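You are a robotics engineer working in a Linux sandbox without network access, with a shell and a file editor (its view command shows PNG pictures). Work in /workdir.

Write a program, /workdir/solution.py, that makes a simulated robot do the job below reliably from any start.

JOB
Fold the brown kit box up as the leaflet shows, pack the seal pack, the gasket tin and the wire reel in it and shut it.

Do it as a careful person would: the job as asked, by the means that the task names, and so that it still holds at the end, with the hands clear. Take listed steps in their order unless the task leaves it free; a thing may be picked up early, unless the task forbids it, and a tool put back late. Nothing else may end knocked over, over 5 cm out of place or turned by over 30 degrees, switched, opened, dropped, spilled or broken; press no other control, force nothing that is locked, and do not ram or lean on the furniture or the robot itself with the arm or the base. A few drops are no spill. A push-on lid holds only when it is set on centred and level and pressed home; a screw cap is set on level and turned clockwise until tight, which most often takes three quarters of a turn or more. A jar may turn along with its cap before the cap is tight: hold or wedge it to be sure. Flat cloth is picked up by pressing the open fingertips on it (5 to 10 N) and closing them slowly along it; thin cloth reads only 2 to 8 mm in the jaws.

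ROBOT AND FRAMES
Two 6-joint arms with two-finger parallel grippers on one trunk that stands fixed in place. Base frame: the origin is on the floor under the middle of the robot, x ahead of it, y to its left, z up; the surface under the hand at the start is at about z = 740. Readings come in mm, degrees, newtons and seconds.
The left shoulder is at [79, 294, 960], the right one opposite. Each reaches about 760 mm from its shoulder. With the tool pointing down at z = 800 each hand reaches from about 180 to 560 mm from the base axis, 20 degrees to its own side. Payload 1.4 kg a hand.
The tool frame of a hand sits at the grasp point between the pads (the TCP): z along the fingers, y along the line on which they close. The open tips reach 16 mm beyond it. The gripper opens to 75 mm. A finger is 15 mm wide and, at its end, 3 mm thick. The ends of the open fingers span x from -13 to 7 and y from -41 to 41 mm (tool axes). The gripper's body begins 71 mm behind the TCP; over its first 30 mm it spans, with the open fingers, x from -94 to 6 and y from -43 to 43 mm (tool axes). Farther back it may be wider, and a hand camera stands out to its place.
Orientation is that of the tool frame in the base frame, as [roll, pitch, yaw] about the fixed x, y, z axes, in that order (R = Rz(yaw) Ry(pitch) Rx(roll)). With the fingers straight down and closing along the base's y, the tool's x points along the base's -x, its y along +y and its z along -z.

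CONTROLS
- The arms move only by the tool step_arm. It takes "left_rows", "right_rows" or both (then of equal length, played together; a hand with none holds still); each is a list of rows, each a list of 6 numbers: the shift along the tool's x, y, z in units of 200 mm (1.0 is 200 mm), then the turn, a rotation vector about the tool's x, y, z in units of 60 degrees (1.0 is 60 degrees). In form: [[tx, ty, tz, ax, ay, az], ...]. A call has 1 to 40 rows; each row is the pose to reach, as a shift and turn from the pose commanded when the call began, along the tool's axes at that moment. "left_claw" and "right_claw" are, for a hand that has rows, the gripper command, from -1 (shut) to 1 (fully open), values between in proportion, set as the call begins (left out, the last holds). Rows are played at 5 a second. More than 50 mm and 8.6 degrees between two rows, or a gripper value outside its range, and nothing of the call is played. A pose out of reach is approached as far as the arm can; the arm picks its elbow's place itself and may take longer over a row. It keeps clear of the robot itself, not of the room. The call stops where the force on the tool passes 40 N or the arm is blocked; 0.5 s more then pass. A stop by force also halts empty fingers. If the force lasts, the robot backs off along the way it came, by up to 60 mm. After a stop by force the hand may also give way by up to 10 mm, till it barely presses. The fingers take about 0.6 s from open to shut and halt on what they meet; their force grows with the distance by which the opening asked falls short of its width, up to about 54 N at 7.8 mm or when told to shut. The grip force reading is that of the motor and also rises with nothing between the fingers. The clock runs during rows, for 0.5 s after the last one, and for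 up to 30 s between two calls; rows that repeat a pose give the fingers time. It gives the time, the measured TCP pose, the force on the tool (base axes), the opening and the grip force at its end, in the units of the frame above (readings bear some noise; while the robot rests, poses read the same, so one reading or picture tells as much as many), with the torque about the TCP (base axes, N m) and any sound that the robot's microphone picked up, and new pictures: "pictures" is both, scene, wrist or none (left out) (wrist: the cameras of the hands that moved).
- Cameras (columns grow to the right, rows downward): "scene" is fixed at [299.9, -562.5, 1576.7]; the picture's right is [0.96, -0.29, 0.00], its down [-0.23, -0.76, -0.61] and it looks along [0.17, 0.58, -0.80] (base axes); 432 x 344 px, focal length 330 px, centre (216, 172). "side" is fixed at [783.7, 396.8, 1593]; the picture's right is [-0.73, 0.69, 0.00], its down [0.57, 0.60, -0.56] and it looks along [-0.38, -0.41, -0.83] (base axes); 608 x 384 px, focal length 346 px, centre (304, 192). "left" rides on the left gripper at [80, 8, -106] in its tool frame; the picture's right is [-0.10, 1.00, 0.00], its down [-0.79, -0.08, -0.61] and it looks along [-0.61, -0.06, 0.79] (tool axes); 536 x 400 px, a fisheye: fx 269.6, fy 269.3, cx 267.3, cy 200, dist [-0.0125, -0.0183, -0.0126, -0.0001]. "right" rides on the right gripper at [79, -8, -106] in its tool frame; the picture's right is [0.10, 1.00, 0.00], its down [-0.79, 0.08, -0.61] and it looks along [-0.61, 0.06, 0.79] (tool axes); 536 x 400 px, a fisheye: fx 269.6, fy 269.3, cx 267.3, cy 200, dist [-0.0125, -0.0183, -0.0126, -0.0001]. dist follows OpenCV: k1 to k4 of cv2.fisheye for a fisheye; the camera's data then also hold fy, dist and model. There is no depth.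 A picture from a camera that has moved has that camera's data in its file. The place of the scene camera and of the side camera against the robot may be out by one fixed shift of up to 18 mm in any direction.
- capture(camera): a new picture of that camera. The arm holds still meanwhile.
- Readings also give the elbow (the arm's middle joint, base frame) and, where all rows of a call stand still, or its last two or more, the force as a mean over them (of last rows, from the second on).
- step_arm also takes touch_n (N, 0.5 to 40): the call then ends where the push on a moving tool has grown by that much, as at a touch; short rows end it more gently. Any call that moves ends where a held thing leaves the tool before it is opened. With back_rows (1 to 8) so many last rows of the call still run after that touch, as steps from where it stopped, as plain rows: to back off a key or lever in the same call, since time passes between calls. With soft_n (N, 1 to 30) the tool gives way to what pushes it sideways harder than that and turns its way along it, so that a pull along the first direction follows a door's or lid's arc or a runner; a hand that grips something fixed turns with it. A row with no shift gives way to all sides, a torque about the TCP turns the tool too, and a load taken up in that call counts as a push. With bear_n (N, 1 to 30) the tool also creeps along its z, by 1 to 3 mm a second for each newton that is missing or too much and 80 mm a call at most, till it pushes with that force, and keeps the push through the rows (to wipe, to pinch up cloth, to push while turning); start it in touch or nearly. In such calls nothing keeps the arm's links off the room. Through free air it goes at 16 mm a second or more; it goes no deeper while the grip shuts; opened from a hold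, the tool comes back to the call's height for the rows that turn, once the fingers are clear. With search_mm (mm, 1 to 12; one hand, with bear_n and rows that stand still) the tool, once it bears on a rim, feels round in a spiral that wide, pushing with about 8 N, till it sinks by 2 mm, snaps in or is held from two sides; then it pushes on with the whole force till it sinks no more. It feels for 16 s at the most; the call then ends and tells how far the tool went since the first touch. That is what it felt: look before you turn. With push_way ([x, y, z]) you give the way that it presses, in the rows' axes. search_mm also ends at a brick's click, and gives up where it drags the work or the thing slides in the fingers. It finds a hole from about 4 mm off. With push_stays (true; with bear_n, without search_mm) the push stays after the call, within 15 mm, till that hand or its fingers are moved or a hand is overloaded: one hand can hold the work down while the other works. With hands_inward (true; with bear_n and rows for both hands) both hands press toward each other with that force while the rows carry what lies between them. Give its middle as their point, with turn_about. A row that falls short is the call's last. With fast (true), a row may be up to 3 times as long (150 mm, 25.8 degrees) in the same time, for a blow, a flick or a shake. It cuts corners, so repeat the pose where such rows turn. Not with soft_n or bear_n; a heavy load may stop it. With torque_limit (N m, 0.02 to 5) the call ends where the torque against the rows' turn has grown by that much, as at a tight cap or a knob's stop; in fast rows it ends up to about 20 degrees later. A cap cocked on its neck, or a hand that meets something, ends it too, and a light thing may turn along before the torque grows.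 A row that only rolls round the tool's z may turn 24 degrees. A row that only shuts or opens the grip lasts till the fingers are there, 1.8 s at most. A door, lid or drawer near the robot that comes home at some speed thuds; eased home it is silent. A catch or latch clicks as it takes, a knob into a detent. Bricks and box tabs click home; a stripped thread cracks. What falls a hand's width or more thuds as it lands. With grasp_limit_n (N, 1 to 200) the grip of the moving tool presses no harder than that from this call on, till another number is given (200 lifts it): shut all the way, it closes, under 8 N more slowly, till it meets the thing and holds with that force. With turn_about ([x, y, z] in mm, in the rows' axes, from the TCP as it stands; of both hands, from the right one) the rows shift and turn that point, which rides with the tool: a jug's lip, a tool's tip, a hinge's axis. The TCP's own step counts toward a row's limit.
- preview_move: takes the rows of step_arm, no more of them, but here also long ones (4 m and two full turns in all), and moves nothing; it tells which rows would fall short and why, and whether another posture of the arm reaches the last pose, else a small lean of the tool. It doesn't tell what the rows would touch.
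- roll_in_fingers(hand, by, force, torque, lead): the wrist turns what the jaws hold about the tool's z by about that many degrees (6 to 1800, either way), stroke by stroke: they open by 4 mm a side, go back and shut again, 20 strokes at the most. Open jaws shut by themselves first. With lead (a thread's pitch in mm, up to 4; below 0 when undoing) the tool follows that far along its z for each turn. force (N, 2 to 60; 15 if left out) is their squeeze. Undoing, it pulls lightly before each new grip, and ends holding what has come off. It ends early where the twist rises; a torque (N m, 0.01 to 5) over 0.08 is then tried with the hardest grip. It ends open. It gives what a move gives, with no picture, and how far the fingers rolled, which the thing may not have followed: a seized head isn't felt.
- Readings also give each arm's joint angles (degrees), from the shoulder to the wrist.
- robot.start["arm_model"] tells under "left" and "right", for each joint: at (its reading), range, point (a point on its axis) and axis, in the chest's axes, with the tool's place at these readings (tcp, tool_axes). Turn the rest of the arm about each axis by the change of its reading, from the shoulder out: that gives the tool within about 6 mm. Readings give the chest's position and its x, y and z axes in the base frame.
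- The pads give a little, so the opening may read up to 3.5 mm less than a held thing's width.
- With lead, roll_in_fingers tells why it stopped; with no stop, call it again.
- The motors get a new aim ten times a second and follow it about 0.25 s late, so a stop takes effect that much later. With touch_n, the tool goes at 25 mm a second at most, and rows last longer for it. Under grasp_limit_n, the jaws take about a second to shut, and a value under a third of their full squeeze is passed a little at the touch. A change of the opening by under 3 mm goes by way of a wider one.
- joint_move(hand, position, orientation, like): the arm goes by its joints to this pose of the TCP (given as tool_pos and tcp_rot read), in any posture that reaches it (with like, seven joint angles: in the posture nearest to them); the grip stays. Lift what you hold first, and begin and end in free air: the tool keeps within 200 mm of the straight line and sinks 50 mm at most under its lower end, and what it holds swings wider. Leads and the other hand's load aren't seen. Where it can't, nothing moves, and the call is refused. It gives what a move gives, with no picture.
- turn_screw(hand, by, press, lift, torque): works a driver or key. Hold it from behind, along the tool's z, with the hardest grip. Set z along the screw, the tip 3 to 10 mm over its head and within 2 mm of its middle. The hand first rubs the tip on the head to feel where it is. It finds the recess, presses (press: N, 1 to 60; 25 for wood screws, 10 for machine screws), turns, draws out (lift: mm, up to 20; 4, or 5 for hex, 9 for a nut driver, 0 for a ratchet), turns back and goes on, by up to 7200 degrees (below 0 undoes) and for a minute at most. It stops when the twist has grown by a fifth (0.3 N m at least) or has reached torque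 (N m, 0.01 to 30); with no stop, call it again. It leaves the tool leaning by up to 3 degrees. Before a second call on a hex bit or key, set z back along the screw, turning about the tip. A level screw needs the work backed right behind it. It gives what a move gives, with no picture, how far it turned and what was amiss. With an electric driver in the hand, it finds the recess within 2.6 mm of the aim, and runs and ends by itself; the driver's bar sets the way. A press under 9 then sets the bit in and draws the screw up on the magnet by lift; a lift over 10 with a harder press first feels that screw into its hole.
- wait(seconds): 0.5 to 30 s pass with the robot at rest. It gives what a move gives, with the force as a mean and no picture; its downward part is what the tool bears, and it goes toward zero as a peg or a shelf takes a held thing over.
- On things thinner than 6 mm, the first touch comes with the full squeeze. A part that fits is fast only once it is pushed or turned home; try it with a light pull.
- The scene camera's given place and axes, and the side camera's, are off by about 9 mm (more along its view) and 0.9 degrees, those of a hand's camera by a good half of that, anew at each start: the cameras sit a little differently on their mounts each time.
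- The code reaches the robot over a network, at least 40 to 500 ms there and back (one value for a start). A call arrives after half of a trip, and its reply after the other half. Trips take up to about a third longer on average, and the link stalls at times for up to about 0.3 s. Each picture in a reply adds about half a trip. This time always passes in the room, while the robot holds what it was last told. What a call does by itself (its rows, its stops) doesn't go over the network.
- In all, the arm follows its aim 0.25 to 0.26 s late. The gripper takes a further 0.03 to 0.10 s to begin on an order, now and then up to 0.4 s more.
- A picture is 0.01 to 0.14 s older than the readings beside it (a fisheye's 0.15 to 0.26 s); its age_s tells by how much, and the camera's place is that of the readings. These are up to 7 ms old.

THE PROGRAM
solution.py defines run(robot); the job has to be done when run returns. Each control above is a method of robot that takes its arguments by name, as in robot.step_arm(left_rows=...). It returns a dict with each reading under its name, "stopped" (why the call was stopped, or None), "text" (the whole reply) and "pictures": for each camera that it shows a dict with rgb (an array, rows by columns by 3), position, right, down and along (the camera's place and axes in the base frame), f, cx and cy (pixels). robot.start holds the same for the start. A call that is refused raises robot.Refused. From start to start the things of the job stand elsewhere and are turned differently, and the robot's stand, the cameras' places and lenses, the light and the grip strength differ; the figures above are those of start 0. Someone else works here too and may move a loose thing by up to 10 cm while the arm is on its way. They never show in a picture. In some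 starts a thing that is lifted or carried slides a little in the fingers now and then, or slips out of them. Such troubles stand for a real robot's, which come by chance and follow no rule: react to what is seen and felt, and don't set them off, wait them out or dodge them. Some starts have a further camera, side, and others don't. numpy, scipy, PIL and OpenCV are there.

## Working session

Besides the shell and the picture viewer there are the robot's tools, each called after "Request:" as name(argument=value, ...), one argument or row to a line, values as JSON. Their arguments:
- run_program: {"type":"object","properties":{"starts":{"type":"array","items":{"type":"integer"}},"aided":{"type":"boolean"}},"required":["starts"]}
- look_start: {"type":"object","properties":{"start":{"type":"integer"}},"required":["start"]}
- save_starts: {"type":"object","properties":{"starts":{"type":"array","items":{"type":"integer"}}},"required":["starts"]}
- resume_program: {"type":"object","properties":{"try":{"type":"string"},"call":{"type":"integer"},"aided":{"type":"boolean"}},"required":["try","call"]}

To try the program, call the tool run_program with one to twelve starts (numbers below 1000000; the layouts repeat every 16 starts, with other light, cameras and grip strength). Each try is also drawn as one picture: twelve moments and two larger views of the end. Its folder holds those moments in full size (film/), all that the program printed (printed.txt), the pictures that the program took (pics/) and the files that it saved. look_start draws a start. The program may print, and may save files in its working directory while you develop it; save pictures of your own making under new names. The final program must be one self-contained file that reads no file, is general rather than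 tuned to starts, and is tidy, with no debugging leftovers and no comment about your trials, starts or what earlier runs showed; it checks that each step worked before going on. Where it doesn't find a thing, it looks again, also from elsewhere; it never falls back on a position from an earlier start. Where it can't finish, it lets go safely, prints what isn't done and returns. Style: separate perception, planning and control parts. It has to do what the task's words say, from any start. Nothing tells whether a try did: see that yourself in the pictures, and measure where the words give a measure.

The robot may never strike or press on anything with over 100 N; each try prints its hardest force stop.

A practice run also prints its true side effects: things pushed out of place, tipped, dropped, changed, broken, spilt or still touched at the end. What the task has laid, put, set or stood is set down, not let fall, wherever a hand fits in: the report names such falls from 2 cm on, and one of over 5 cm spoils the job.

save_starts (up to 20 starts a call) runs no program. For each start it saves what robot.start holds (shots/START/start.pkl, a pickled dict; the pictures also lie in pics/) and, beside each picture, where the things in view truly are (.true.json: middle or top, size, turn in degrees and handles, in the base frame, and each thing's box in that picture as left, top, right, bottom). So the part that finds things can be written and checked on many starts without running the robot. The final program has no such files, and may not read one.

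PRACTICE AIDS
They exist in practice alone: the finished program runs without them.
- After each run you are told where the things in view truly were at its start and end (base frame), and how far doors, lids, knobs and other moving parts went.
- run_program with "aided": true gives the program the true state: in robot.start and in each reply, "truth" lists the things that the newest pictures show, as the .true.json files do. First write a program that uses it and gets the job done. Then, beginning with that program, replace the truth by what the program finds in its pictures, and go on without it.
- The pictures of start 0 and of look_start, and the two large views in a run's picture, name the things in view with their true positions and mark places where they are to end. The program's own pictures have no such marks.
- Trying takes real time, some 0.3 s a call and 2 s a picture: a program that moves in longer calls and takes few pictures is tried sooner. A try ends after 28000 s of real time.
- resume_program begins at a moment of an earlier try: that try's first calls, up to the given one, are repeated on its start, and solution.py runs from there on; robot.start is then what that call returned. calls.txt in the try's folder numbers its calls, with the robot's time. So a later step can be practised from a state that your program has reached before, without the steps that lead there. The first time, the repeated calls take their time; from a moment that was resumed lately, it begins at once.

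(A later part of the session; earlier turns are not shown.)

```bash
cd /workdir; ls; wc -l src/* dev/*; cat src/10_geometry.py src/20_box.py
```

```text
dev
old
pics
runs
shots
solution.py
src
start0
v
  206 src/10_geometry.py
  129 src/20_box.py
  158 src/30_camera.py
  123 src/33_fit.py
   44 src/36_calibrate.py
  119 src/38_items.py
  126 src/40_plan.py
   30 src/50_views.py
   94 src/60_arms.py
   57 src/65_eyes.py
   55 dev/audit.py
    9 dev/e.py
   42 dev/lib.py
  285 dev/man.py
    8 dev/mk.py
   12 dev/mont.py
   14 dev/pics.py
   46 dev/rig.py
 1557 total
import math
from collections import namedtuple
from functools import cached_property

import cv2
import numpy as np
from scipy.optimize import least_squares
from scipy.spatial.transform import Rotation

HANDS = ("left", "right")
TABLE_Z = 740.0
X, Y, Z = np.eye(3)
TIP = np.array([3.0, 0, 16])  # between the fingertips, in the tool frame


# ---------------------------------------------------------------- geometry

def vec(*values):
    return np.array(values, float)


def unit(v):
    v = np.asarray(v, float)
    return v / np.linalg.norm(v)


def sin(degrees):
    return math.sin(math.radians(degrees))


def cos(degrees):
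    return math.cos(math.radians(degrees))


def turn(axis, degrees):
    """Rotation matrix about a unit axis."""
    x, y, z = axis
    k = np.array([[0, -z, y], [z, 0, -x], [-y, x, 0]])
    return np.eye(3) + sin(degrees) * k + (1 - cos(degrees)) * (k @ k)


def from_rotvec(degrees):
    angle = math.sqrt(degrees[0] ** 2 + degrees[1] ** 2 + degrees[2] ** 2)
    return turn(np.asarray(degrees) / angle, angle) if angle > 1e-9 else np.eye(3)


def to_rotvec(matrix):
    return Rotation.from_matrix(matrix).as_rotvec(degrees=True)


class Pose:
    """A rigid placement: position p (mm) and axes R."""

    force, point = np.zeros(3), TIP

    def __init__(self, p=(0, 0, 0), R=None):
        self.p = np.array(p, float)
        self.R = np.eye(3) if R is None else R

    def __matmul__(self, other):
        return Pose(self.p + self.R @ other.p, self.R @ other.R)

    def __call__(self, points):
        return np.asarray(points, float) @ self.R.T + self.p

    def inverse(self):
        return Pose(-self.R.T @ self.p, self.R.T)

    def shifted(self, shift):
        return Pose(self.p + shift, self.R)

    def towards(self, other, share):
        return Pose(self.p + (other.p - self.p) * share,
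                    self.R @ from_rotvec(to_rotvec(self.R.T @ other.R) * share))

    def gap(self, other):
        """Distance (mm) and angle (degrees) to another pose."""
        return np.linalg.norm(other.p - self.p), np.linalg.norm(to_rotvec(self.R.T @ other.R))


class Push(Pose):
    """A tool pose at which a point of the fingers is to exert a force (N)."""

    def __init__(self, pose, force, point=TIP):
        super().__init__(pose.p, pose.R)
        self.force = np.array(force, float)
        self.point = point


def small_pose(six):
    return Pose(six[:3], from_rotvec(six[3:6]))


def table_pose(x, y, yaw):
    return Pose((x, y, TABLE_Z), turn(Z, yaw))


def tool_axes(along, camera_side):
    """Tool axes with the fingers along one direction and the camera towards another."""
    z = unit(along)
    x = unit(np.asarray(camera_side, float) - z * np.dot(camera_side, z))
    return np.column_stack([x, np.cross(z, x), z])


class Kinematics:
    """One arm as its motors see it, and a calibrated map to where the tool truly is."""

    # prior spread of: joint zeros, sag per N m, foot of the arm, camera mount
    SPREAD = np.array([2.5] * 6 + [0.05, 0.08, 0.08, 0.6, 0.6, 0.2] + [6] * 3 + [0.6] * 3 + [5] * 3 + [0.5] * 3)

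    STIFFNESS = vec(80, 80, 80, 10, 10, 10)  # N m per radian

    def __init__(self, start, hand):
        model = start["arm_model"][hand]
        used = [i for i, axis in enumerate(model["axis"]) if np.linalg.norm(axis) > 0.5]
        chest = Pose(start["chest position"], np.array(start["chest axes"]).T)
        self.used = used
        self.home = np.array(model["at"])[used]
        self.limits = np.array(model["range"])[used]
        self.points = chest(np.array(model["point"])[used])
        self.axes = [unit(chest.R @ model["axis"][i]) for i in used]
        axes = Rotation.from_matrix(chest.R @ np.array(model["tool_axes"]).T).as_matrix()
        self.tool = Pose(chest(model["tcp"]), axes)
        self.errors = np.zeros(len(self.SPREAD))
        self.mount = Pose()
        self.tool_in_camera = Pose()

    def chain(self, joints):
        """Tool pose, and a point and the direction of each joint's axis."""
        R, t, points, axes = np.eye(3), np.zeros(3), [], []
        for point, axis, angle in zip(self.points, self.axes, joints - self.home):
            p, a = R @ point + t, R @ axis
            step = turn(a, angle)
            R, t = step @ R, step @ (t - p) + p
            points.append(p)
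            axes.append(a)
        return Pose(t, R) @ self.tool, np.array(points), np.array(axes)

    def solve(self, pose, joints=None, spare=0):
        """Joint angles for a pose, and by how much they miss it. At a limit the tool leans about its fingertips."""
        joints = np.array(self.home if joints is None else joints, float)
        low, high = self.limits[:, 0] + spare, self.limits[:, 1] - spare
        weights = np.ones(6)
        for _ in range(40):
            tool, points, axes = self.chain(joints)
            tip = tool(TIP)
            miss = np.r_[pose(TIP) - tip, 3.5 * to_rotvec(pose.R @ tool.R.T)]
            jacobian = np.vstack([np.cross(axes, tip - points).T, 200 * axes.T]) * weights[:, None]
            for _ in range(4):
                step = np.degrees(np.linalg.solve(jacobian.T @ jacobian + 30 * np.eye(6), jacobian.T @ (miss * weights)))
                held = ((joints >= high) & (step > 0)) | ((joints <= low) & (step < 0))
                if not held.any():
                    break
                jacobian[:, np.flatnonzero(held)[-1]] = 0
                jacobian[3:] *= 0.1 / weights[3]
                weights[3:] = 0.1
            joints = np.clip(joints + step * min(1, 20 / (np.abs(step).max() + 1e-9)), low, high)
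            if np.abs(step).max() < 0.02:
                break
        return joints, np.linalg.norm(miss)

    def posture(self, joints):
        """Joint angles together with the rough gravity torque on each joint."""
        tool, points, axes = self.chain(joints)
        masses = [(tool((-44, 0, -110)), 10, 6), (points[3], 12, 3), (points[2], 16, 2)]
        torques = np.zeros(6)
        for centre, weight, carried_by in masses:
            arms = centre - points[:carried_by]
            torques[:carried_by] += weight * (arms[:, 0] * axes[:carried_by, 1] - arms[:, 1] * axes[:carried_by, 0]) / 1000
        return joints, torques

    def camera_pose(self, posture, errors=None):
        errors = self.errors if errors is None else errors
        joints, torques = posture
        tool = self.chain(joints + errors[:6] + errors[6:12] * torques)[0]
        centre = Pose((400, 0, 800))
        foot = centre @ small_pose(errors[12:18]) @ centre.inverse()
        return foot @ tool @ Pose(errors[18:21]) @ self.mount @ Pose(R=from_rotvec(errors[21:24]))

    def true_pose(self, joints):
        return self.camera_pose(self.posture(joints)) @ self.tool_in_camera

    def joints_for(self, true, joints=None):
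        """Joint readings at which the tool truly has this pose, with the elbow bent and room in the wrist for a push."""
        spare = vec(2, 2, 26, 2, 2, 2)
        joints = self.solve(true, joints, spare)[0]
        for _ in range(3):
            spare[3] = 2 + max(0, self.strain(joints, true)[3])
            joints = self.solve(self.chain(joints)[0] @ self.true_pose(joints).inverse() @ true, joints, spare)[0]
        return joints

    def strain(self, joints, push):
        """How far the soft joints give way (degrees) during a push."""
        tool, points, axes = self.chain(joints)
        return np.degrees(np.cross(axes, (tool(push.point) - points) / 1000) @ push.force / self.STIFFNESS)

    def force_for(self, joints, shift):
        """The force that it takes to move the tips by this much against the soft joints."""
        tool, points, axes = self.chain(joints)
        levers = np.cross(axes, tool(TIP) - points)
        return np.linalg.solve(levers.T @ (levers / self.STIFFNESS[:, None]), shift) * 1000

    def pushing(self, joints, push):
        """The command under which the tool stays at these joints during a push."""
        return self.chain(np.clip(joints + self.strain(joints, push), *(self.limits + (0.5, -0.5)).T))[0]

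# ---------------------------------------------------------------- the box

# Box frame: origin on the table under the middle of the base; u away from the robot, v from the lid to the front wall.
CARD = 3.0
NEAR, FAR = -1, 1
FRONT, BACK = 1, -1


class Panel:
    """A stiff piece of the blank: its outline when flat (anticlockwise), and the crease that joins it to its parent."""

    def __init__(self, parent, outline, crease=(0, 0), outward=(0, 1)):
        self.parent = parent
        self.outline = np.array([(u, v, CARD / 2) for u, v in outline])
        self.crease = vec(*crease, CARD / 2)
        self.axis = np.cross(vec(*outward, 0), Z)
        self.rim, self.rim_normals = rim_points(self.outline, 5)
        hull = self.outline[cv2.convexHull(self.outline[:, :2].astype(np.float32), returnPoints=False)[:, 0]]
        self.normals = np.array([unit(np.cross(b - a, Z)) for a, b in zip(hull, np.roll(hull, -1, 0))])
        self.extents = (self.normals * hull).sum(1)

    def fold(self, angle):
        R = turn(self.axis, angle)
        return Pose(self.crease - R @ self.crease, R)

    def covers(self, points):
        return (points @ self.normals.T < self.extents).all(-1)


def rim_points(outline, spacing):
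    """Points along the sides of a level polygon, and the outward direction at each."""
    points, normals = [], []
    for a, b in zip(outline, np.roll(outline, -1, 0)):
        count = round(np.linalg.norm(b - a) / spacing)
        points += [a + (b - a) * (k + 0.5) / count for k in range(count)]
        normals += [unit(np.cross(b - a, Z))] * count
    return np.array(points), np.array(normals)


def mirrored(half):
    return half + [(-u, v) for u, v in reversed(half)]


def side(s):
    return "near side" if s == NEAR else "far side"


def ear(s, t):
    return ("near " if s == NEAR else "far ") + ("front ear" if t == FRONT else "back ear")


def wing(s):
    return "near wing" if s == NEAR else "far wing"


def make_panels():
    panels = {
        "base": Panel(None, mirrored([(86.5, -81.5), (86.5, 81.5)])),
        "front wall": Panel("base", mirrored([(86.5, 81.5), (86.5, 130.4)]), (0, 81.5), (0, 1)),
        "wall top": Panel("front wall", mirrored([(84.5, 130.4), (84.5, 137.4)]), (0, 130.4), (0, 1)),
        "inner wall": Panel("wall top", mirrored([(83.5, 137.4), (80.5, 184.5), (65, 184.5), (64, 187.3), (30, 187.3),
                                                  (29, 184.5)]), (0, 137.4), (0, 1)),
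        "back wall": Panel("base", mirrored([(86.5, -130.5), (86.5, -81.5)]), (0, -81.5), (0, -1)),
        "lid": Panel("back wall", mirrored([(82, -283.5), (82, -130.5)]), (0, -130.5), (0, -1)),
        "flap": Panel("lid", mirrored([(64, -323.5), (77, -283.5)]), (0, -283.5), (0, -1)),
    }
    for s in (NEAR, FAR):
        def on_side(points):
            return [(s * u, v) for u, v in points][::s]
        panels[side(s)] = Panel("base", on_side([(86.5, -78.2), (135.5, -78.2), (135.5, 78.2), (86.5, 78.2)]),
                                (s * 86.5, 0), (s, 0))
        panels[ear(s, FRONT)] = Panel(side(s), on_side([(89, 78.2), (133.5, 78.2), (133.5, 117.5), (123, 137.3),
                                                        (89, 137.3)]), (0, 78.2), (0, 1))
        panels[ear(s, BACK)] = Panel(side(s), on_side([(89, -135.5), (123, -135.5), (133.3, -114), (133.3, -78.2),
                                                       (89, -78.2)]), (0, -78.2), (0, -1))
        panels[wing(s)] = Panel("lid", on_side([(82, -275.8), (121.7, -260.7), (121.7, -183.5), (112.5, -164.7),
                                                (103.5, -151.9), (94.7, -143.6), (82, -137.2)]), (s * 82, 0), (s, 0))
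    return panels


PANELS = make_panels()


def panel_pose(name, angles):
    """Takes points of the flat blank to where they are in the box frame at these crease angles."""
    panel = PANELS[name]
    if panel.parent is None:
        return Pose()
    return panel_pose(panel.parent, angles) @ panel.fold(angles.get(name, 0))


class Box:
    """Where the box stands (x, y, yaw) and how far each crease is folded."""

    NAMES = ["x", "y", "yaw"] + [name for name in PANELS if name != "base"]

    def __init__(self, values):
        self.values = {name: float(values.get(name, 0)) for name in self.NAMES}
        self.pose = table_pose(self["x"], self["y"], self["yaw"])
        self.panels = {"base": self.pose}
        for name in self.NAMES[3:]:
            self.panels[name] = self.panels[PANELS[name].parent] @ PANELS[name].fold(self[name])

    def __getitem__(self, name):
        return self.values[name]

    def changed(self, values):
        return Box({**self.values, **values})

    def rates(self, name, points):
        """How fast points of a panel move with each of the box's values."""
        rates = np.zeros((len(self.NAMES), len(points), 3))
        rates[:3] = np.broadcast_arrays(X, Y, np.radians(np.cross(Z, points - self.pose.p)))
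        while name != "base":
            panel, pose = PANELS[name], self.panels[name]
            rates[self.NAMES.index(name)] = np.radians(np.cross(pose.R @ panel.axis, points - pose(panel.crease)))
            name = panel.parent
        return rates

    def first_hit(self, eye, points):
        """Where the ray from the eye through each point meets card first, as a share of the way to the point."""
        first = np.full(len(points), np.inf)
        for name, panel in PANELS.items():
            flat = self.panels[name].inverse()
            start, rays = flat(eye), flat(points) - flat(eye)
            share = (CARD / 2 - start[2]) / (rays[:, 2] + 1e-9)
            hit = (share > 0) & panel.covers(start + share[:, None] * rays)
            first[hit] = np.minimum(first, share)[hit]
        return first
```

```bash
cd /workdir; cat src/30_camera.py src/33_fit.py
```

```text
# ---------------------------------------------------------------- perception

class Camera:
    """A picture with its lens and its place. Colours are balanced, so that the table is grey."""

    def __init__(self, picture, pose=None, white=(1, 1, 1), card_tint=0.3):
        self.rgb = (picture["rgb"] / np.asarray(white)).astype(np.float32)
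        self.card_tint = card_tint
        self.robot = np.zeros((0, 3)), np.zeros(0)
        axes = np.column_stack([picture["right"], picture["down"], picture["along"]])
        self.pose = pose or Pose(picture["position"], Rotation.from_matrix(axes).as_matrix())
        self.focal = vec(picture["f"], picture.get("fy", picture["f"]))
        self.centre = vec(picture["cx"], picture["cy"])
        self.fisheye = picture["dist"] if picture.get("model") == "fisheye" else None

    @cached_property
    def tints(self):
        """Per pixel: the logarithms of red over blue and of red over green."""
        logs = np.log(cv2.GaussianBlur(self.rgb, (0, 0), 0.7) + 6)
        return logs[..., :1] - logs[..., :0:-1]

    @cached_property
    def card(self):
        """Per pixel: from 1 on brown card to -1 on anything else."""
        warm, red = self.tints[..., 0], self.tints[..., 1]
        shade = np.log(np.maximum(0.8 * np.percentile(self.brightness, 92) / (self.brightness + 6), 1))
        brown = np.minimum((warm - 0.2 * shade) / self.card_tint, 1)
        brown *= np.clip(2.5 - np.abs(red - 0.42 * warm) / (0.04 + 0.1 * np.abs(warm)), 0, 1)
        return np.clip((brown - 0.5) / 0.4, -1, 1).astype(np.float32)

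    @cached_property
    def brightness(self):
        return cv2.GaussianBlur(self.rgb, (0, 0), 0.7).max(-1)

    @cached_property
    def clear(self):
        """Per pixel: 1, or 0 where it is too dark to tell what is there."""
        return ((self.brightness > 0.28 * np.percentile(self.brightness, 92)) | (self.card > 0.5)).astype(np.float32)

    def _stretch(self, angle):
        k, a2 = self.fisheye, angle * angle
        return 1 + a2 * (k[0] + a2 * (k[1] + a2 * (k[2] + a2 * k[3])))

    def project(self, points, pose=None):
        pose = pose or self.pose
        local = (points - pose.p) @ pose.R
        if self.fisheye is None:
            return local[..., :2] / np.maximum(local[..., 2:], 1e-3) * self.focal + self.centre
        radius = np.hypot(local[..., 0], local[..., 1]) + 1e-9
        angle = np.minimum(np.arctan2(radius, local[..., 2]), 1.35)
        return local[..., :2] * (angle * self._stretch(angle) / radius)[..., None] * self.focal + self.centre

    def local_rays(self, pixels):
        m = (np.asarray(pixels, float) - self.centre) / self.focal
        radius = np.linalg.norm(m, axis=-1) + 1e-9
        angle = np.arctan(radius)
        if self.fisheye is not None:
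            for _ in range(12):
                angle = np.minimum(radius / self._stretch(angle), 1.4)
        return np.concatenate([m * (np.sin(angle) / radius)[..., None], np.cos(angle)[..., None]], -1)

    def on_level(self, pixels, z):
        rays = self.local_rays(pixels) @ self.pose.R.T
        return self.pose.p + rays * ((z - self.pose.p[2]) / rays[..., 2])[..., None]

    def sees(self, pixels, margin=6):
        rows, columns = self.rgb.shape[:2]
        inside = ((pixels > margin) & (pixels < (columns - margin, rows - margin))).all(-1)
        if self.fisheye is not None:
            inside &= np.linalg.norm(pixels - self.centre, axis=-1) < 260 - margin
        return inside

    def shows(self, points):
        """Which points lie in the picture with no part of the robot before them."""
        rays = points - self.pose.p
        lengths = np.linalg.norm(rays, axis=-1, keepdims=True)
        centres = self.robot[0] - self.pose.p
        along = np.clip((rays / lengths) @ centres.T, 0, lengths)
        nearest = (centres ** 2).sum(1) - 2 * along * ((rays / lengths) @ centres.T) + along ** 2
        return self.sees(self.project(points)) & (nearest > self.robot[1] ** 2).all(-1)

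    def from_above(self, image, points, unseen=0):
        """An image's values where it shows these points."""
        pixels = self.project(points)
        values = sample(image, pixels)
        values[~self.sees(pixels)] = unseen
        return values


def level_grid(xs, ys, height):
    return np.stack(np.broadcast_arrays(xs[:, None], ys, TABLE_Z + height), -1)


def white_of(cameras):
    """The colour cast of one camera, from the table in its pictures; overexposed spots count last."""
    grid = level_grid(np.arange(360, 580, 5), np.arange(-500, 400, 5), 0).reshape(-1, 3)
    colours = []
    for camera in cameras:
        seen = camera.from_above(camera.rgb, grid)
        seen = seen[seen.min(1) > 0.65 * np.percentile(seen.min(1), 90)]
        logs = np.log(seen / seen.mean(1, keepdims=True))
        typical = np.median(logs[seen.min(1) >= np.percentile(seen.min(1), 75)], 0)
        colours.append(seen[np.abs(logs - typical).max(1) < 0.05])
    colours = np.vstack(colours)
    unclipped = colours[colours.max(1) < 250]
    colours = unclipped if len(unclipped) > 100 else colours
    return np.median(colours / colours.mean(1, keepdims=True), 0)


def sample(image, pixels):
    """Interpolated values of an image at an array of pixel positions."""
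    flat = pixels.reshape(-1, 2).astype(np.float32)
    grid = np.vstack([flat, np.zeros((-len(flat) % 1024, 2), np.float32)]).reshape(-1, 1024, 2)
    values = cv2.remap(image, grid[..., 0], grid[..., 1], cv2.INTER_LINEAR)
    return values.reshape((-1,) + image.shape[2:])[:len(flat)].reshape(pixels.shape[:-1] + image.shape[2:])


FINGERTIPS = np.array([[5.5, -39, 16], [5.5, 39, 16]])


def find_fingertip(brightness, near):
    """Pixel of the point of a dark finger that reaches up the picture, or None."""
    x0, y0 = int(near[0]) - 32, int(near[1]) - 30
    window = cv2.resize(brightness[y0:y0 + 72, x0:x0 + 64], None, fx=4, fy=4, interpolation=cv2.INTER_CUBIC)
    dark = np.percentile(window[-40:], 10)
    labels = cv2.connectedComponents((window < dark + 35).astype(np.uint8))[1]
    if not labels[-1].any():
        return None
    ys, xs = np.nonzero(labels == np.bincount(labels[-1][labels[-1] > 0]).argmax())
    top = ys.min()
    column = xs[ys == top][0]
    if top < 12 or top > 240 or column < 10:
        return None
    behind = np.median(window[max(0, top - 24):top - 6, column - 10:column + 10])
    labels = cv2.connectedComponents((window[top - 10:top + 30] < (dark + behind) / 2).astype(np.uint8))[1]
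    label = labels[-1, int(xs[ys == top + 29].mean())]
    ys, xs = np.nonzero(labels == label)
    if label == 0 or behind < dark + 50 or np.ptp(xs) > 70:
        return None
    return vec(x0 + (xs[ys < ys.min() + 8].mean() + 0.5) / 4 - 0.5, y0 + (top - 10 + ys.min()) / 4 - 0.5)


def locate_tool(cameras, mount):
    """The tool's pose in the frame of its camera, from the open fingertips in its pictures."""
    camera, tips = cameras[0], []
    for near in camera.project(FINGERTIPS, mount):
        found = [find_fingertip(c.rgb.max(-1), near) for c in cameras]
        found = [pixel for pixel in found if pixel is not None]
        if not found:
            return None
        tips.append(np.median(found, 0))

    def misfit(d):
        return np.r_[(camera.project(FINGERTIPS, mount @ small_pose(d)) - tips).ravel() / 0.3, d[:3] / 6, d[3:] / 0.5]

    return (mount @ small_pose(least_squares(misfit, np.zeros(6)).x)).inverse()



def find_blank(cameras, near=Box({"x": 420, "y": -40}), reach=300, turns=60):
    """The flat blank that best matches the pictures, and how well it does (0 to 1)."""
    cell, half, best = 4, 88, (-np.inf,)
    offsets = cell * np.arange(-half - reach // cell, half + reach // cell + 1)
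    xs, ys = near["x"] + offsets, near["y"] + offsets
    seen = sum(camera.from_above(camera.card * camera.clear, level_grid(xs, ys, CARD)) for camera in cameras) / len(cameras)
    for yaw in near["yaw"] + np.arange(-turns, turns + 1, 3):
        shape = np.zeros((2 * half + 1,) * 2, np.uint8)
        for panel in PANELS.values():
            cv2.fillPoly(shape, [np.round((panel.outline @ turn(Z, yaw).T)[:, 1::-1] / cell + half).astype(np.int32)], 1)
        pattern = 2.0 * shape - cv2.dilate(shape, np.ones((13, 13), np.uint8))
        scores = cv2.matchTemplate(seen, pattern.astype(np.float32), cv2.TM_CCORR) / np.abs(pattern).sum()
        row, column = np.unravel_index(scores.argmax(), scores.shape)
        best = max(best, (scores.max(), xs[row + half], ys[column + half], yaw))
    return Box(dict(zip(("x", "y", "yaw"), best[1:]))), best[0]


def card_tint_of(cameras, blank):
    """How much warmer than the table one camera shows the flat blank."""
    points = np.vstack([blank.pose(PANELS[name].rim - 35 * PANELS[name].rim_normals) for name in ("base", "lid")])
    tints = np.concatenate([camera.from_above(camera.tints[..., 0] * camera.clear, points) for camera in cameras])
    return np.median(tints[tints > 0.12]) if (tints > 0.12).sum() > 20 else cameras[0].card_tint


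class Contour:
    """Points on the edges of a box's panels that a camera shows, with the outward direction in its picture."""

    def __init__(self, camera, box, eye):
        names, points, outward = [], [], []
        for name, panel in PANELS.items():
            pose = box.panels[name]
            rim, normals, face = pose(panel.rim), panel.rim_normals @ pose.R.T, pose.R[:, 2]
            across = np.cross(np.cross(face, normals), rim - eye.p)
            across *= (np.sign((across * normals).sum(1)) / np.linalg.norm(across, axis=1))[:, None]
            names += [name] * len(rim)
            points.append(rim + np.sign(across @ face)[:, None] * face * CARD / 2)
            outward.append(across)
        names, points, outward = np.array(names), np.vstack(points), np.vstack(outward)
        distance = np.linalg.norm(points - eye.p, axis=1)
        beside = points + outward * (1 + 3 * distance / camera.focal[0])[:, None]
        hit = box.first_hit(eye.p, beside)
        shown = ((hit - 1) * distance > 8) & camera.shows(points)
        self.names, self.points, self.against_card = names[shown], points[shown], np.isfinite(hit[shown])
        self.pixels = camera.project(self.points, eye)
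        slopes = np.stack([camera.project(self.points + step, eye) - self.pixels for step in np.eye(3)], -1)
        along = np.einsum("nij,nj->ni", slopes, np.cross(outward[shown], self.points - eye.p))
        self.normals = along[:, ::-1] * (1, -1) / np.linalg.norm(along, axis=1, keepdims=True)
        self.normals *= np.sign(np.einsum("ni,nij,nj->n", self.normals, slopes, outward[shown]))[:, None]
        self.gains = np.einsum("ni,nij->nj", self.normals, slopes)

    def offsets(self, camera, reach):
        """How many pixels farther out the nearest border of the card lies at each point; nan where there is none."""
        steps = np.arange(-reach - 3, reach + 3.5)
        pixels = self.pixels[:, None] + steps[:, None] * self.normals[:, None]
        aside = 2 * self.normals[:, None, ::-1] * (1, -1)
        left, right = sample(camera.card, pixels + aside), sample(camera.card, pixels - aside)
        card = (left + right + 2 * sample(camera.card, pixels)) / 4
        clear = sample(camera.clear, pixels) > 0.5
        inner, outer = card[:, 2:-3], card[:, 3:-2]
        border = (inner > 0) & (outer <= 0) & (card[:, :-5] > 0.3) & (card[:, 5:] < -0.3) & clear[:, :-5] & clear[:, 5:]
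        border &= np.abs(left - right)[:, 2:-3] < 1.3
        places = np.where(border, steps[2:-3] + inner / np.maximum(inner - outer, 1e-3), np.inf)
        nearest = places[np.arange(len(places)), np.abs(places).argmin(1)]
        return np.where(np.isfinite(nearest) & ~self.against_card, nearest, np.nan)


class Fit:
    """The box and the camera poses that best explain the card's borders in some pictures.

    The spreads tell how far the box's values (by name) and the cameras (mm, degrees) may be from what is expected.
    """

    NOISE = 2.5  # pixels; neighbouring points err alike

    def __init__(self, cameras, box, spreads, camera_spread=(1.5, 0.3), first=None, reaches=(40, 30, 20, 14, 10, 7, 5, 3, 3)):
        self.cameras, self.expected, count = cameras, box, len(Box.NAMES)
        self.spreads = np.r_[[spreads.get(name, 0) for name in Box.NAMES], np.tile(np.repeat(camera_spread, 3), len(cameras))]
        self.state = np.zeros(len(self.spreads))
        if first is not None:
            self.state[:count] = [(first[name] - box[name]) / spreads.get(name, np.inf) for name in Box.NAMES]
        for reach in reaches:
            self.unpack()
            slopes, offsets = self.measure(reach)
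            step = np.zeros(len(self.state))
            for _ in range(3):
                weights = 1 / (1 + ((offsets - slopes @ step) / (reach / 3)) ** 2) ** 2 / max(self.NOISE, reach / 1.5) ** 2
                self.information = slopes.T * weights @ slopes
                step = np.linalg.solve(self.information + np.eye(len(step)), slopes.T * weights @ offsets - self.state)
            self.state += step
        self.unpack()
        self.doubts = dict(zip(Box.NAMES, self.spreads * np.sqrt(np.diag(np.linalg.inv(self.information + np.eye(len(step)))))))

    def unpack(self):
        changes = self.state * self.spreads
        self.box = Box({name: self.expected[name] + change for name, change in zip(Box.NAMES, changes)})
        self.eyes = [camera.pose @ small_pose(change) for camera, change in zip(self.cameras, changes[len(Box.NAMES):].reshape(-1, 6))]

    def measure(self, reach):
        """The offsets of the borders that are found, and how they change with the state."""
        count, all_slopes, all_offsets = len(Box.NAMES), [], []
        self.matched = self.missed = 0
        for k, (camera, eye) in enumerate(zip(self.cameras, self.eyes)):
            contour = Contour(camera, self.box, eye)
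            offsets = contour.offsets(camera, reach)
            slopes = np.zeros((len(offsets), len(self.state)))
            for name in set(contour.names):
                own = contour.names == name
                slopes[own, :count] = (self.box.rates(name, contour.points[own]) * contour.gains[own]).sum(-1).T
            twist = np.radians(np.cross(contour.points - eye.p, contour.gains))
            slopes[:, count + 6 * k:count + 6 * k + 6] = -np.hstack([contour.gains @ eye.R, twist @ eye.R])
            found = np.isfinite(offsets)
            telling = ~contour.against_card & (sample(camera.clear, contour.pixels + 3 * contour.normals) > 0.5)
            self.matched += (np.abs(offsets) < 1.6).sum()
            self.missed += (telling & ~(np.abs(offsets) < 1.6)).sum()
            all_slopes.append(slopes[found] * self.spreads)
            all_offsets.append(offsets[found])
        return np.vstack(all_slopes), np.concatenate(all_offsets)

    @property
    def quality(self):
        return self.matched / (self.matched + self.missed + 10)
```

```bash
cd /workdir; cat src/36_calibrate.py src/38_items.py src/40_plan.py src/50_views.py
```

```text
Shot = namedtuple("Shot", "hand picture posture robot")
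Sighting = namedtuple("Sighting", "hand posture eye weights")


def sight_blank(shot, camera, blank):
    """A hand camera's pose in the frame of the flat blank, with weights that tell how sure it is; or None."""
    spread = np.repeat((20.0, 3.0), 3)
    fit = Fit([camera], find_blank([camera], blank, 60, 9)[0], {}, spread[2:4], reaches=(16, 12, 8, 5, 3, 3))
    if fit.quality < 0.6 or fit.matched < 50:
        return None
    doubt = np.linalg.inv(4 * fit.information[-6:, -6:] + np.eye(6)) * np.outer(spread, spread)
    doubt += np.diag(np.repeat((0.4, 0.08), 3) ** 2)
    return Sighting(shot.hand, shot.posture, fit.box.pose.inverse() @ fit.eyes[0], np.linalg.cholesky(np.linalg.inv(doubt)).T)


def calibrate(kinematics, groups):
    """The arms' errors at which each group of sightings agrees on one place of the blank.

    Also gives that place for the last group, and how badly its sightings still disagree (about 1 is good).
    """
    count = len(Kinematics.SPREAD)

    def unpack(x):
        errors = {hand: x[k * count:(k + 1) * count] * Kinematics.SPREAD for k, hand in enumerate(HANDS)}
        return errors, x[2 * count:].reshape(-1, 3) * (20, 20, 5)

    def misfits(x):
        errors, places = unpack(x)
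        parts = [x[:2 * count]]
        for place, sightings in zip(places, groups):
            for s in sightings:
                miss = (table_pose(*place) @ s.eye).inverse() @ kinematics[s.hand].camera_pose(s.posture, errors[s.hand])
                parts.append(s.weights @ np.r_[miss.p, to_rotvec(miss.R)])
        return np.concatenate(parts)

    first = [kinematics[hand].errors / Kinematics.SPREAD for hand in HANDS]
    for sightings in groups:
        blank = kinematics[sightings[0].hand].camera_pose(sightings[0].posture) @ sightings[0].eye.inverse()
        first.append(vec(*blank.p[:2], to_rotvec(blank.R)[2]) / (20, 20, 5))
    result = least_squares(misfits, np.concatenate(first), loss="soft_l1", f_scale=2, max_nfev=15)
    errors, places = unpack(result.x)
    return errors, Box(dict(zip(("x", "y", "yaw"), places[-1]))), np.sqrt(np.mean(result.fun[-6 * len(groups[-1]):] ** 2))


def ramp(values, low, high):
    return np.clip((values - low) / (high - low), 0, 1).astype(np.float32)


def greenness(warm, red):
    return ramp(np.minimum(-red, warm - red + 0.05), 0.04, 0.12)


def redness(warm, red):
    return ramp(red, 0.15, 0.3) * ramp(1.45 * red - warm, -0.05, 0.05)


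def blueness(warm, red):
    return ramp(-warm, 0.08, 0.25)


Item = namedtuple("Item", "name length width height hue")
ITEMS = (Item("seal pack", 62, 40, 20, blueness), Item("gasket tin", 48, 48, 19, greenness),
         Item("wire reel", 44, 44, 19, redness))


def is_round(item):
    return item.length == item.width


def item_patterns(item, yaw, cell):
    """Masks of an item's coloured part, of what surrounds that, and of where it bears black print."""
    steps = cell * np.arange(-46 // cell, 46 // cell + 1)
    x, y, _ = np.moveaxis(level_grid(steps, steps, 0) @ turn(Z, yaw), -1, 0)
    if is_round(item):
        outside, ink = np.hypot(x, y) - item.width / 2, 0 * x
    else:
        outside = np.maximum(np.abs(x) - item.length / 2, np.abs(y - 14.5) - 5.5)
        ink = ((np.abs(x) < 26) & (np.abs(y) < 4)) / ((52 * 8) / cell ** 2)
    part = ramp(-outside, -cell / 2, cell / 2)
    around = (1 - part) * (outside < 9)
    return part / part.sum(), (around / around.sum()).astype(np.float32), ink.astype(np.float32)


def match_item(camera, item, xs, ys, yaws, floor):
    """The best score and place (x, y, yaw) of an item's top in one picture."""
    cell = xs[1] - xs[0]
    grid = level_grid(xs, ys, floor + item.height)
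    clear = camera.from_above(camera.clear, grid)
    hue = camera.from_above(item.hue(*np.moveaxis(camera.tints, -1, 0)), grid) * clear
    logs = np.log(camera.from_above(camera.brightness, grid) + 6)
    ink = ramp(cv2.morphologyEx(logs, cv2.MORPH_BLACKHAT, np.ones((11 // cell | 1,) * 2, np.uint8)), 0, 0.2) * clear * (1 - hue)
    best = (-np.inf,)
    for yaw in [0] if is_round(item) else yaws:
        fills = [cv2.matchTemplate(image, pattern, cv2.TM_CCORR)
                 for image, pattern in zip((hue, np.maximum(hue, 0.3 * (1 - clear)), ink), item_patterns(item, yaw, cell))]
        scores = fills[0] * (0.7 if not is_round(item) else 1) * (1 + 0.6 * fills[2]) - 2 * fills[1]
        row, column = np.unravel_index(scores.argmax(), scores.shape)
        best = max(best, (scores.max(), xs[row + 46 // cell], ys[column + 46 // cell], yaw))
    return best


def find_item(cameras, item, near=(440, -70), reach=(300, 620), floor=0):
    """The pose of the foot of an item, and how well it matches (0 to 1)."""
    xs, ys = (round(middle) + np.arange(-span - 46, span + 47, 2) for middle, span in zip(near, reach))
    found = [match_item(camera, item, xs, ys, range(0, 360, 10), floor) for camera in cameras]
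    camera, (_, x, y, yaw) = max(zip(cameras, found), key=lambda pair: pair[1])
    score, x, y, yaw = match_item(camera, item, x + np.arange(-52, 53), y + np.arange(-52, 53), range(yaw - 10, yaw + 11, 2), floor)
    return table_pose(x, y, yaw).shifted(floor * Z), score


class Table:
    """A top view of the table round the flat blank: its near edge, the foot of the leaflet, and where it is bare."""

    XS, YS = np.arange(130, 800, 2), np.arange(-660, 520, 2)

    def __init__(self, cameras, blank):
        grid = level_grid(self.XS, self.YS, 0)
        flat = blank.pose.inverse()(grid)
        covered = np.any([panel.covers(flat) for panel in PANELS.values()], 0).astype(np.uint8)
        open_table = cv2.dilate(covered, np.ones((15, 15), np.uint8)) == 0
        rises, lines, bare = [], [], []
        for camera in cameras:
            logs = np.log(camera.from_above(camera.brightness, grid) + 6)
            shown = cv2.resize(camera.shows(grid[::4, ::4]).astype(np.uint8), logs.shape[::-1], interpolation=cv2.INTER_NEAREST)
            steep = camera.pose.p[2] - TABLE_Z > 0.55 * np.linalg.norm(grid - camera.pose.p, axis=-1)
            unseen = np.where(cv2.erode(shown, np.ones((9, 9), np.uint8)) & steep & open_table, 0, np.nan)
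            rises.append(np.roll(logs, -3, 0) - np.roll(logs, 3, 0) + unseen)
            lines.append(cv2.morphologyEx(logs, cv2.MORPH_BLACKHAT, np.ones((9, 1), np.uint8)) + unseen)
            contrast = cv2.morphologyEx(logs, cv2.MORPH_GRADIENT, np.ones((3, 3), np.uint8))
            tint = np.abs(camera.from_above(camera.tints, grid)).max(-1)
            bare.append(((contrast < 0.07) & (tint < 0.13) & (camera.from_above(camera.clear, grid) > 0.5)) + unseen)
        edges = self.lines(np.fmax.reduce(rises), range(150, 400, 2), (-550, 400), 0.1)
        feet = self.lines(np.fmax.reduce(lines), range(480, 760, 2), (-160, 100), 0.06)
        self.edge = self.strongest(edges[::-1], (blank["x"] - 130, 0))
        self.foot = self.strongest(feet, (blank["x"] + 200, 0))
        self.bare = np.fmax.reduce(bare) > 0.5

    def lines(self, evidence, xs, span, least):
        """Lines (strength, x at y = 0, slope) that run across the table where most of their length shows evidence."""
        evidence = np.fmax.reduce([np.roll(evidence, shift, 0) for shift in (-1, 0, 1)])
        columns = np.flatnonzero((self.YS > span[0]) & (self.YS < span[1]))
        lines = []
        for x in xs:
            for slope in np.arange(-0.2, 0.201, 0.01):
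                rows = np.round((x + slope * self.YS[columns] - self.XS[0]) / 2).astype(int).clip(0, len(self.XS) - 1)
                values = evidence[rows, columns]
                values = np.sort(values[np.isfinite(values)])
                if len(values) > 60 and values[len(values) // 4] > least:
                    lines.append((values[len(values) // 4], x, slope))
        return lines

    @staticmethod
    def strongest(lines, otherwise):
        """The best among the first few lines."""
        return max(line for line in lines if abs(line[1] - lines[0][1]) < 12)[1:] if lines else otherwise

    def near_limit(self, y):
        return self.edge[0] + self.edge[1] * y

    def far_limit(self, y):
        return self.foot[0] + self.foot[1] * y
# ---------------------------------------------------------------- planning: free paths

def hand_spheres(opening):
    """Spheres (x, y, z, radius) in the tool frame that cover a hand."""
    spheres = [(x, y, -86, 19) for x in (-79, -44, -9) for y in (-28, 0, 28)]
    spheres += [(-44, 0, z, 31) for z in (-118, -145, -175)]
    spheres += [(x, 0, -122, 9) for x in (0, 20, 40, 60)] + [(83, 0, -117, 20)]
    for sign in (-1, 1):
        spheres += [(x, sign * (opening / 2 + 12), -64, 13) for x in (-84, -64, -44, -24, -4)]
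        for height, radius in ((3, 3), (10, 4), (20, 5), (32, 6), (46, 8), (60, 9)):
            for x in np.linspace(6 - radius, min(6 - radius, radius - 0.87 * height), 1 + height // 15):
                spheres.append((x, sign * (opening / 2 + 0.8 * radius), 16 - height, radius))
    return np.array(spheres, float)


def distance_to_block(points, low, high):
    outside = np.maximum(np.maximum(low - points, points - high), 0)
    return np.sqrt((outside * outside).sum(-1))


class Router:
    """Finds joint paths on which the arms keep clear of each other, their stand, the table and the box."""

    STAND = (vec(-100, -415, 830), vec(202, 415, 896))
    MARGIN = 14

    def __init__(self, kinematics):
        self.kinematics = kinematics
        self.blocks = []

    def avoid_box(self, box):
        self.blocks = [(box.panels[name].inverse(), panel.outline.min(0) - CARD / 2 * Z, panel.outline.max(0) + CARD / 2 * Z)
                       for name, panel in PANELS.items()]

    def rest(self, hand):
        """Joints that hold a hand up on its own side."""
        y = 250 if hand == "left" else -250
        return self.kinematics[hand].solve(Pose((370, y, 930), tool_axes((0.25, 0, -1), -X)))[0]

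    def body(self, hand, joints, spheres):
        kinematics = self.kinematics[hand]
        read, points, axes = kinematics.chain(joints)
        true = kinematics.true_pose(joints)
        points = points + true.p - read.p
        wrist = true((-44, 0, -166))
        motor = axes[4] * np.sign(axes[4] @ (points[4] - wrist))
        arm = [wrist + motor * 45, wrist + motor * 68] + [points[3] + (points[2] - points[3]) * k / 7 for k in range(8)]
        return np.vstack([true(spheres[:, :3]), arm]), np.r_[spheres[:, 3], 35, 35, 44, [37] * 7]

    def room(self, body):
        """Clearance of an arm from the table, the stand and the box."""
        centres, radii = body
        gaps = [centres[:, 2] - TABLE_Z - CARD, distance_to_block(centres, *self.STAND)]
        gaps += [distance_to_block(frame(centres), low, high) for frame, low, high in self.blocks]
        return (np.min(gaps, 0) - radii).min()

    @staticmethod
    def apart(a, b):
        return (np.linalg.norm(a[0][:, None] - b[0], axis=-1) - a[1][:, None] - b[1]).min()

    def raised(self, hand, joints, height):
        """Joints with the tool this much higher, leaning outwards where the wrist needs it."""
        kinematics = self.kinematics[hand]
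        tool, _, axes = kinematics.chain(joints)
        for lean in (0, 10, 20, 30):
            higher, miss = kinematics.solve(Pose(tool.p + height * Z, turn(axes[3], -lean) @ tool.R), joints)
            if miss < 1:
                break
        return higher

    def route(self, hand, start, goal, height, by_rest=False):
        """Joint angles in steps of at most 5 degrees."""
        stops = [start, goal]
        if height:
            tops = [self.kinematics[hand].chain(q)[0].p[2] for q in stops]
            stops[1:1] = [self.raised(hand, q, max(0, min(tops) + height - top)) for q, top in zip(stops, tops)]
        if by_rest:
            stops.insert(len(stops) // 2, self.rest(hand))
        path = [start]
        for a, b in zip(stops, stops[1:]):
            steps = max(math.ceil((np.abs(b - a) * (1.3, 1.3, 1.3, 1, 1, 0.7)).max() / 5), 1)
            path += [a + (b - a) * k / steps for k in range(1, steps + 1)]
        return path

    def plan(self, now, goals, openings):
        """Equally long joint paths for both arms; an arm without a goal stays."""
        spheres = {hand: hand_spheres(openings[hand]) for hand in HANDS}
        routes = {}
        for hand in HANDS:
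            options = [(0, False), (50, False), (110, False), (180, False), (80, True), (180, True)]
            paths = (self.route(hand, now[hand], goals[hand], *o) for o in options) if hand in goals else [[now[hand]]]
            scored = []
            for path in paths:
                bodies = [self.body(hand, joints, spheres[hand]) for joints in path]
                rooms = [self.room(body) for body in bodies]
                scored.append((min(rooms) - min(self.MARGIN, rooms[0], rooms[-1]), path, bodies))
            best = max(score for score, _, _ in scored)
            routes[hand] = [(path, bodies) for score, path, bodies in scored if score >= min(best, -1)]
        choices = []
        for left, left_bodies in routes["left"]:
            for right, right_bodies in routes["right"]:
                steps, gap = self.interleave(left_bodies, right_bodies)
                plan = {"left": [left[i] for i, _ in steps], "right": [right[j] for _, j in steps]}
                choices.append((min(gap, -1), -len(steps), plan))
                if gap >= -1:
                    break
            if choices[-1][0] >= -1:
                break
        return max(choices, key=lambda choice: choice[:2])[2]

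    def interleave(self, left, right):
        """Steps through two paths, one arm waiting for the other where needed, and the clearance that is missing."""
        gaps = np.array([[self.apart(a, b) for b in right] for a in left])
        gaps -= min(2 * self.MARGIN, gaps[0, 0], gaps[-1, -1])
        cost = np.full((len(left) + 1, len(right) + 1), np.inf)
        cost[0, 0] = 0
        for i in range(len(left)):
            for j in range(len(right)):
                cost[i + 1, j + 1] = 1 + min(gaps[i, j], 0) ** 2 + min(cost[i, j], cost[i, j + 1], cost[i + 1, j])
        steps = [(len(left) - 1, len(right) - 1)]
        while steps[0] != (0, 0):
            i, j = steps[0]
            steps.insert(0, min([(i - 1, j - 1), (i - 1, j), (i, j - 1)], key=lambda s: cost[s[0] + 1, s[1] + 1]))
        return steps, min(gaps[step] for step in steps)




# ---------------------------------------------------------------- planning: where the hands go

def hand_pose(frame, place, along, camera_side, point=TIP, force=None):
    """The tool pose that puts a point of the fingers at a place; all is given in a frame."""
    R = tool_axes(along, camera_side)
    pose = frame @ Pose(np.asarray(place, float) - R @ point, R)
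    return pose if force is None else Push(pose, frame.R @ force, point)


def view_pair(frame, u, v, z, lean_u, lean_v, swing):
    """Mirrored poses for both hands; the cameras are swung outwards from the robot's side."""
    return {hand: hand_pose(frame, (u, m * v, z), (lean_u, -m * lean_v, -1), turn(Z, -m * swing) @ -X)
            for hand, m in zip(HANDS, (1, -1))}


def survey_views(shift=0):
    """High views that together cover the table."""
    frame = table_pose(400 + shift, -50, 0)
    return [view_pair(frame, *view) for view in
            ((0, 400, 200, 0.1, 0, 90), (20, 200, 190, 0.15, 0.2, 80), (10, 170, 220, 0.45, 0, 0))]


def calibration_views(blank):
    """Varied close views of the flat blank."""
    frame = table_pose(max(blank["x"], 420), blank["y"] - 30, 0)
    return [view_pair(frame, *view) for view in
            ((-40, 120, 130, 0.1, 0.6, 50), (20, 120, 110, 0.4, 0.5, 10), (-80, 130, 110, 0.1, 0.2, -30),
             (-80, 110, 90, -0.1, 0.9, 70), (-50, 150, 160, 0.1, 0.1, 70))]
```

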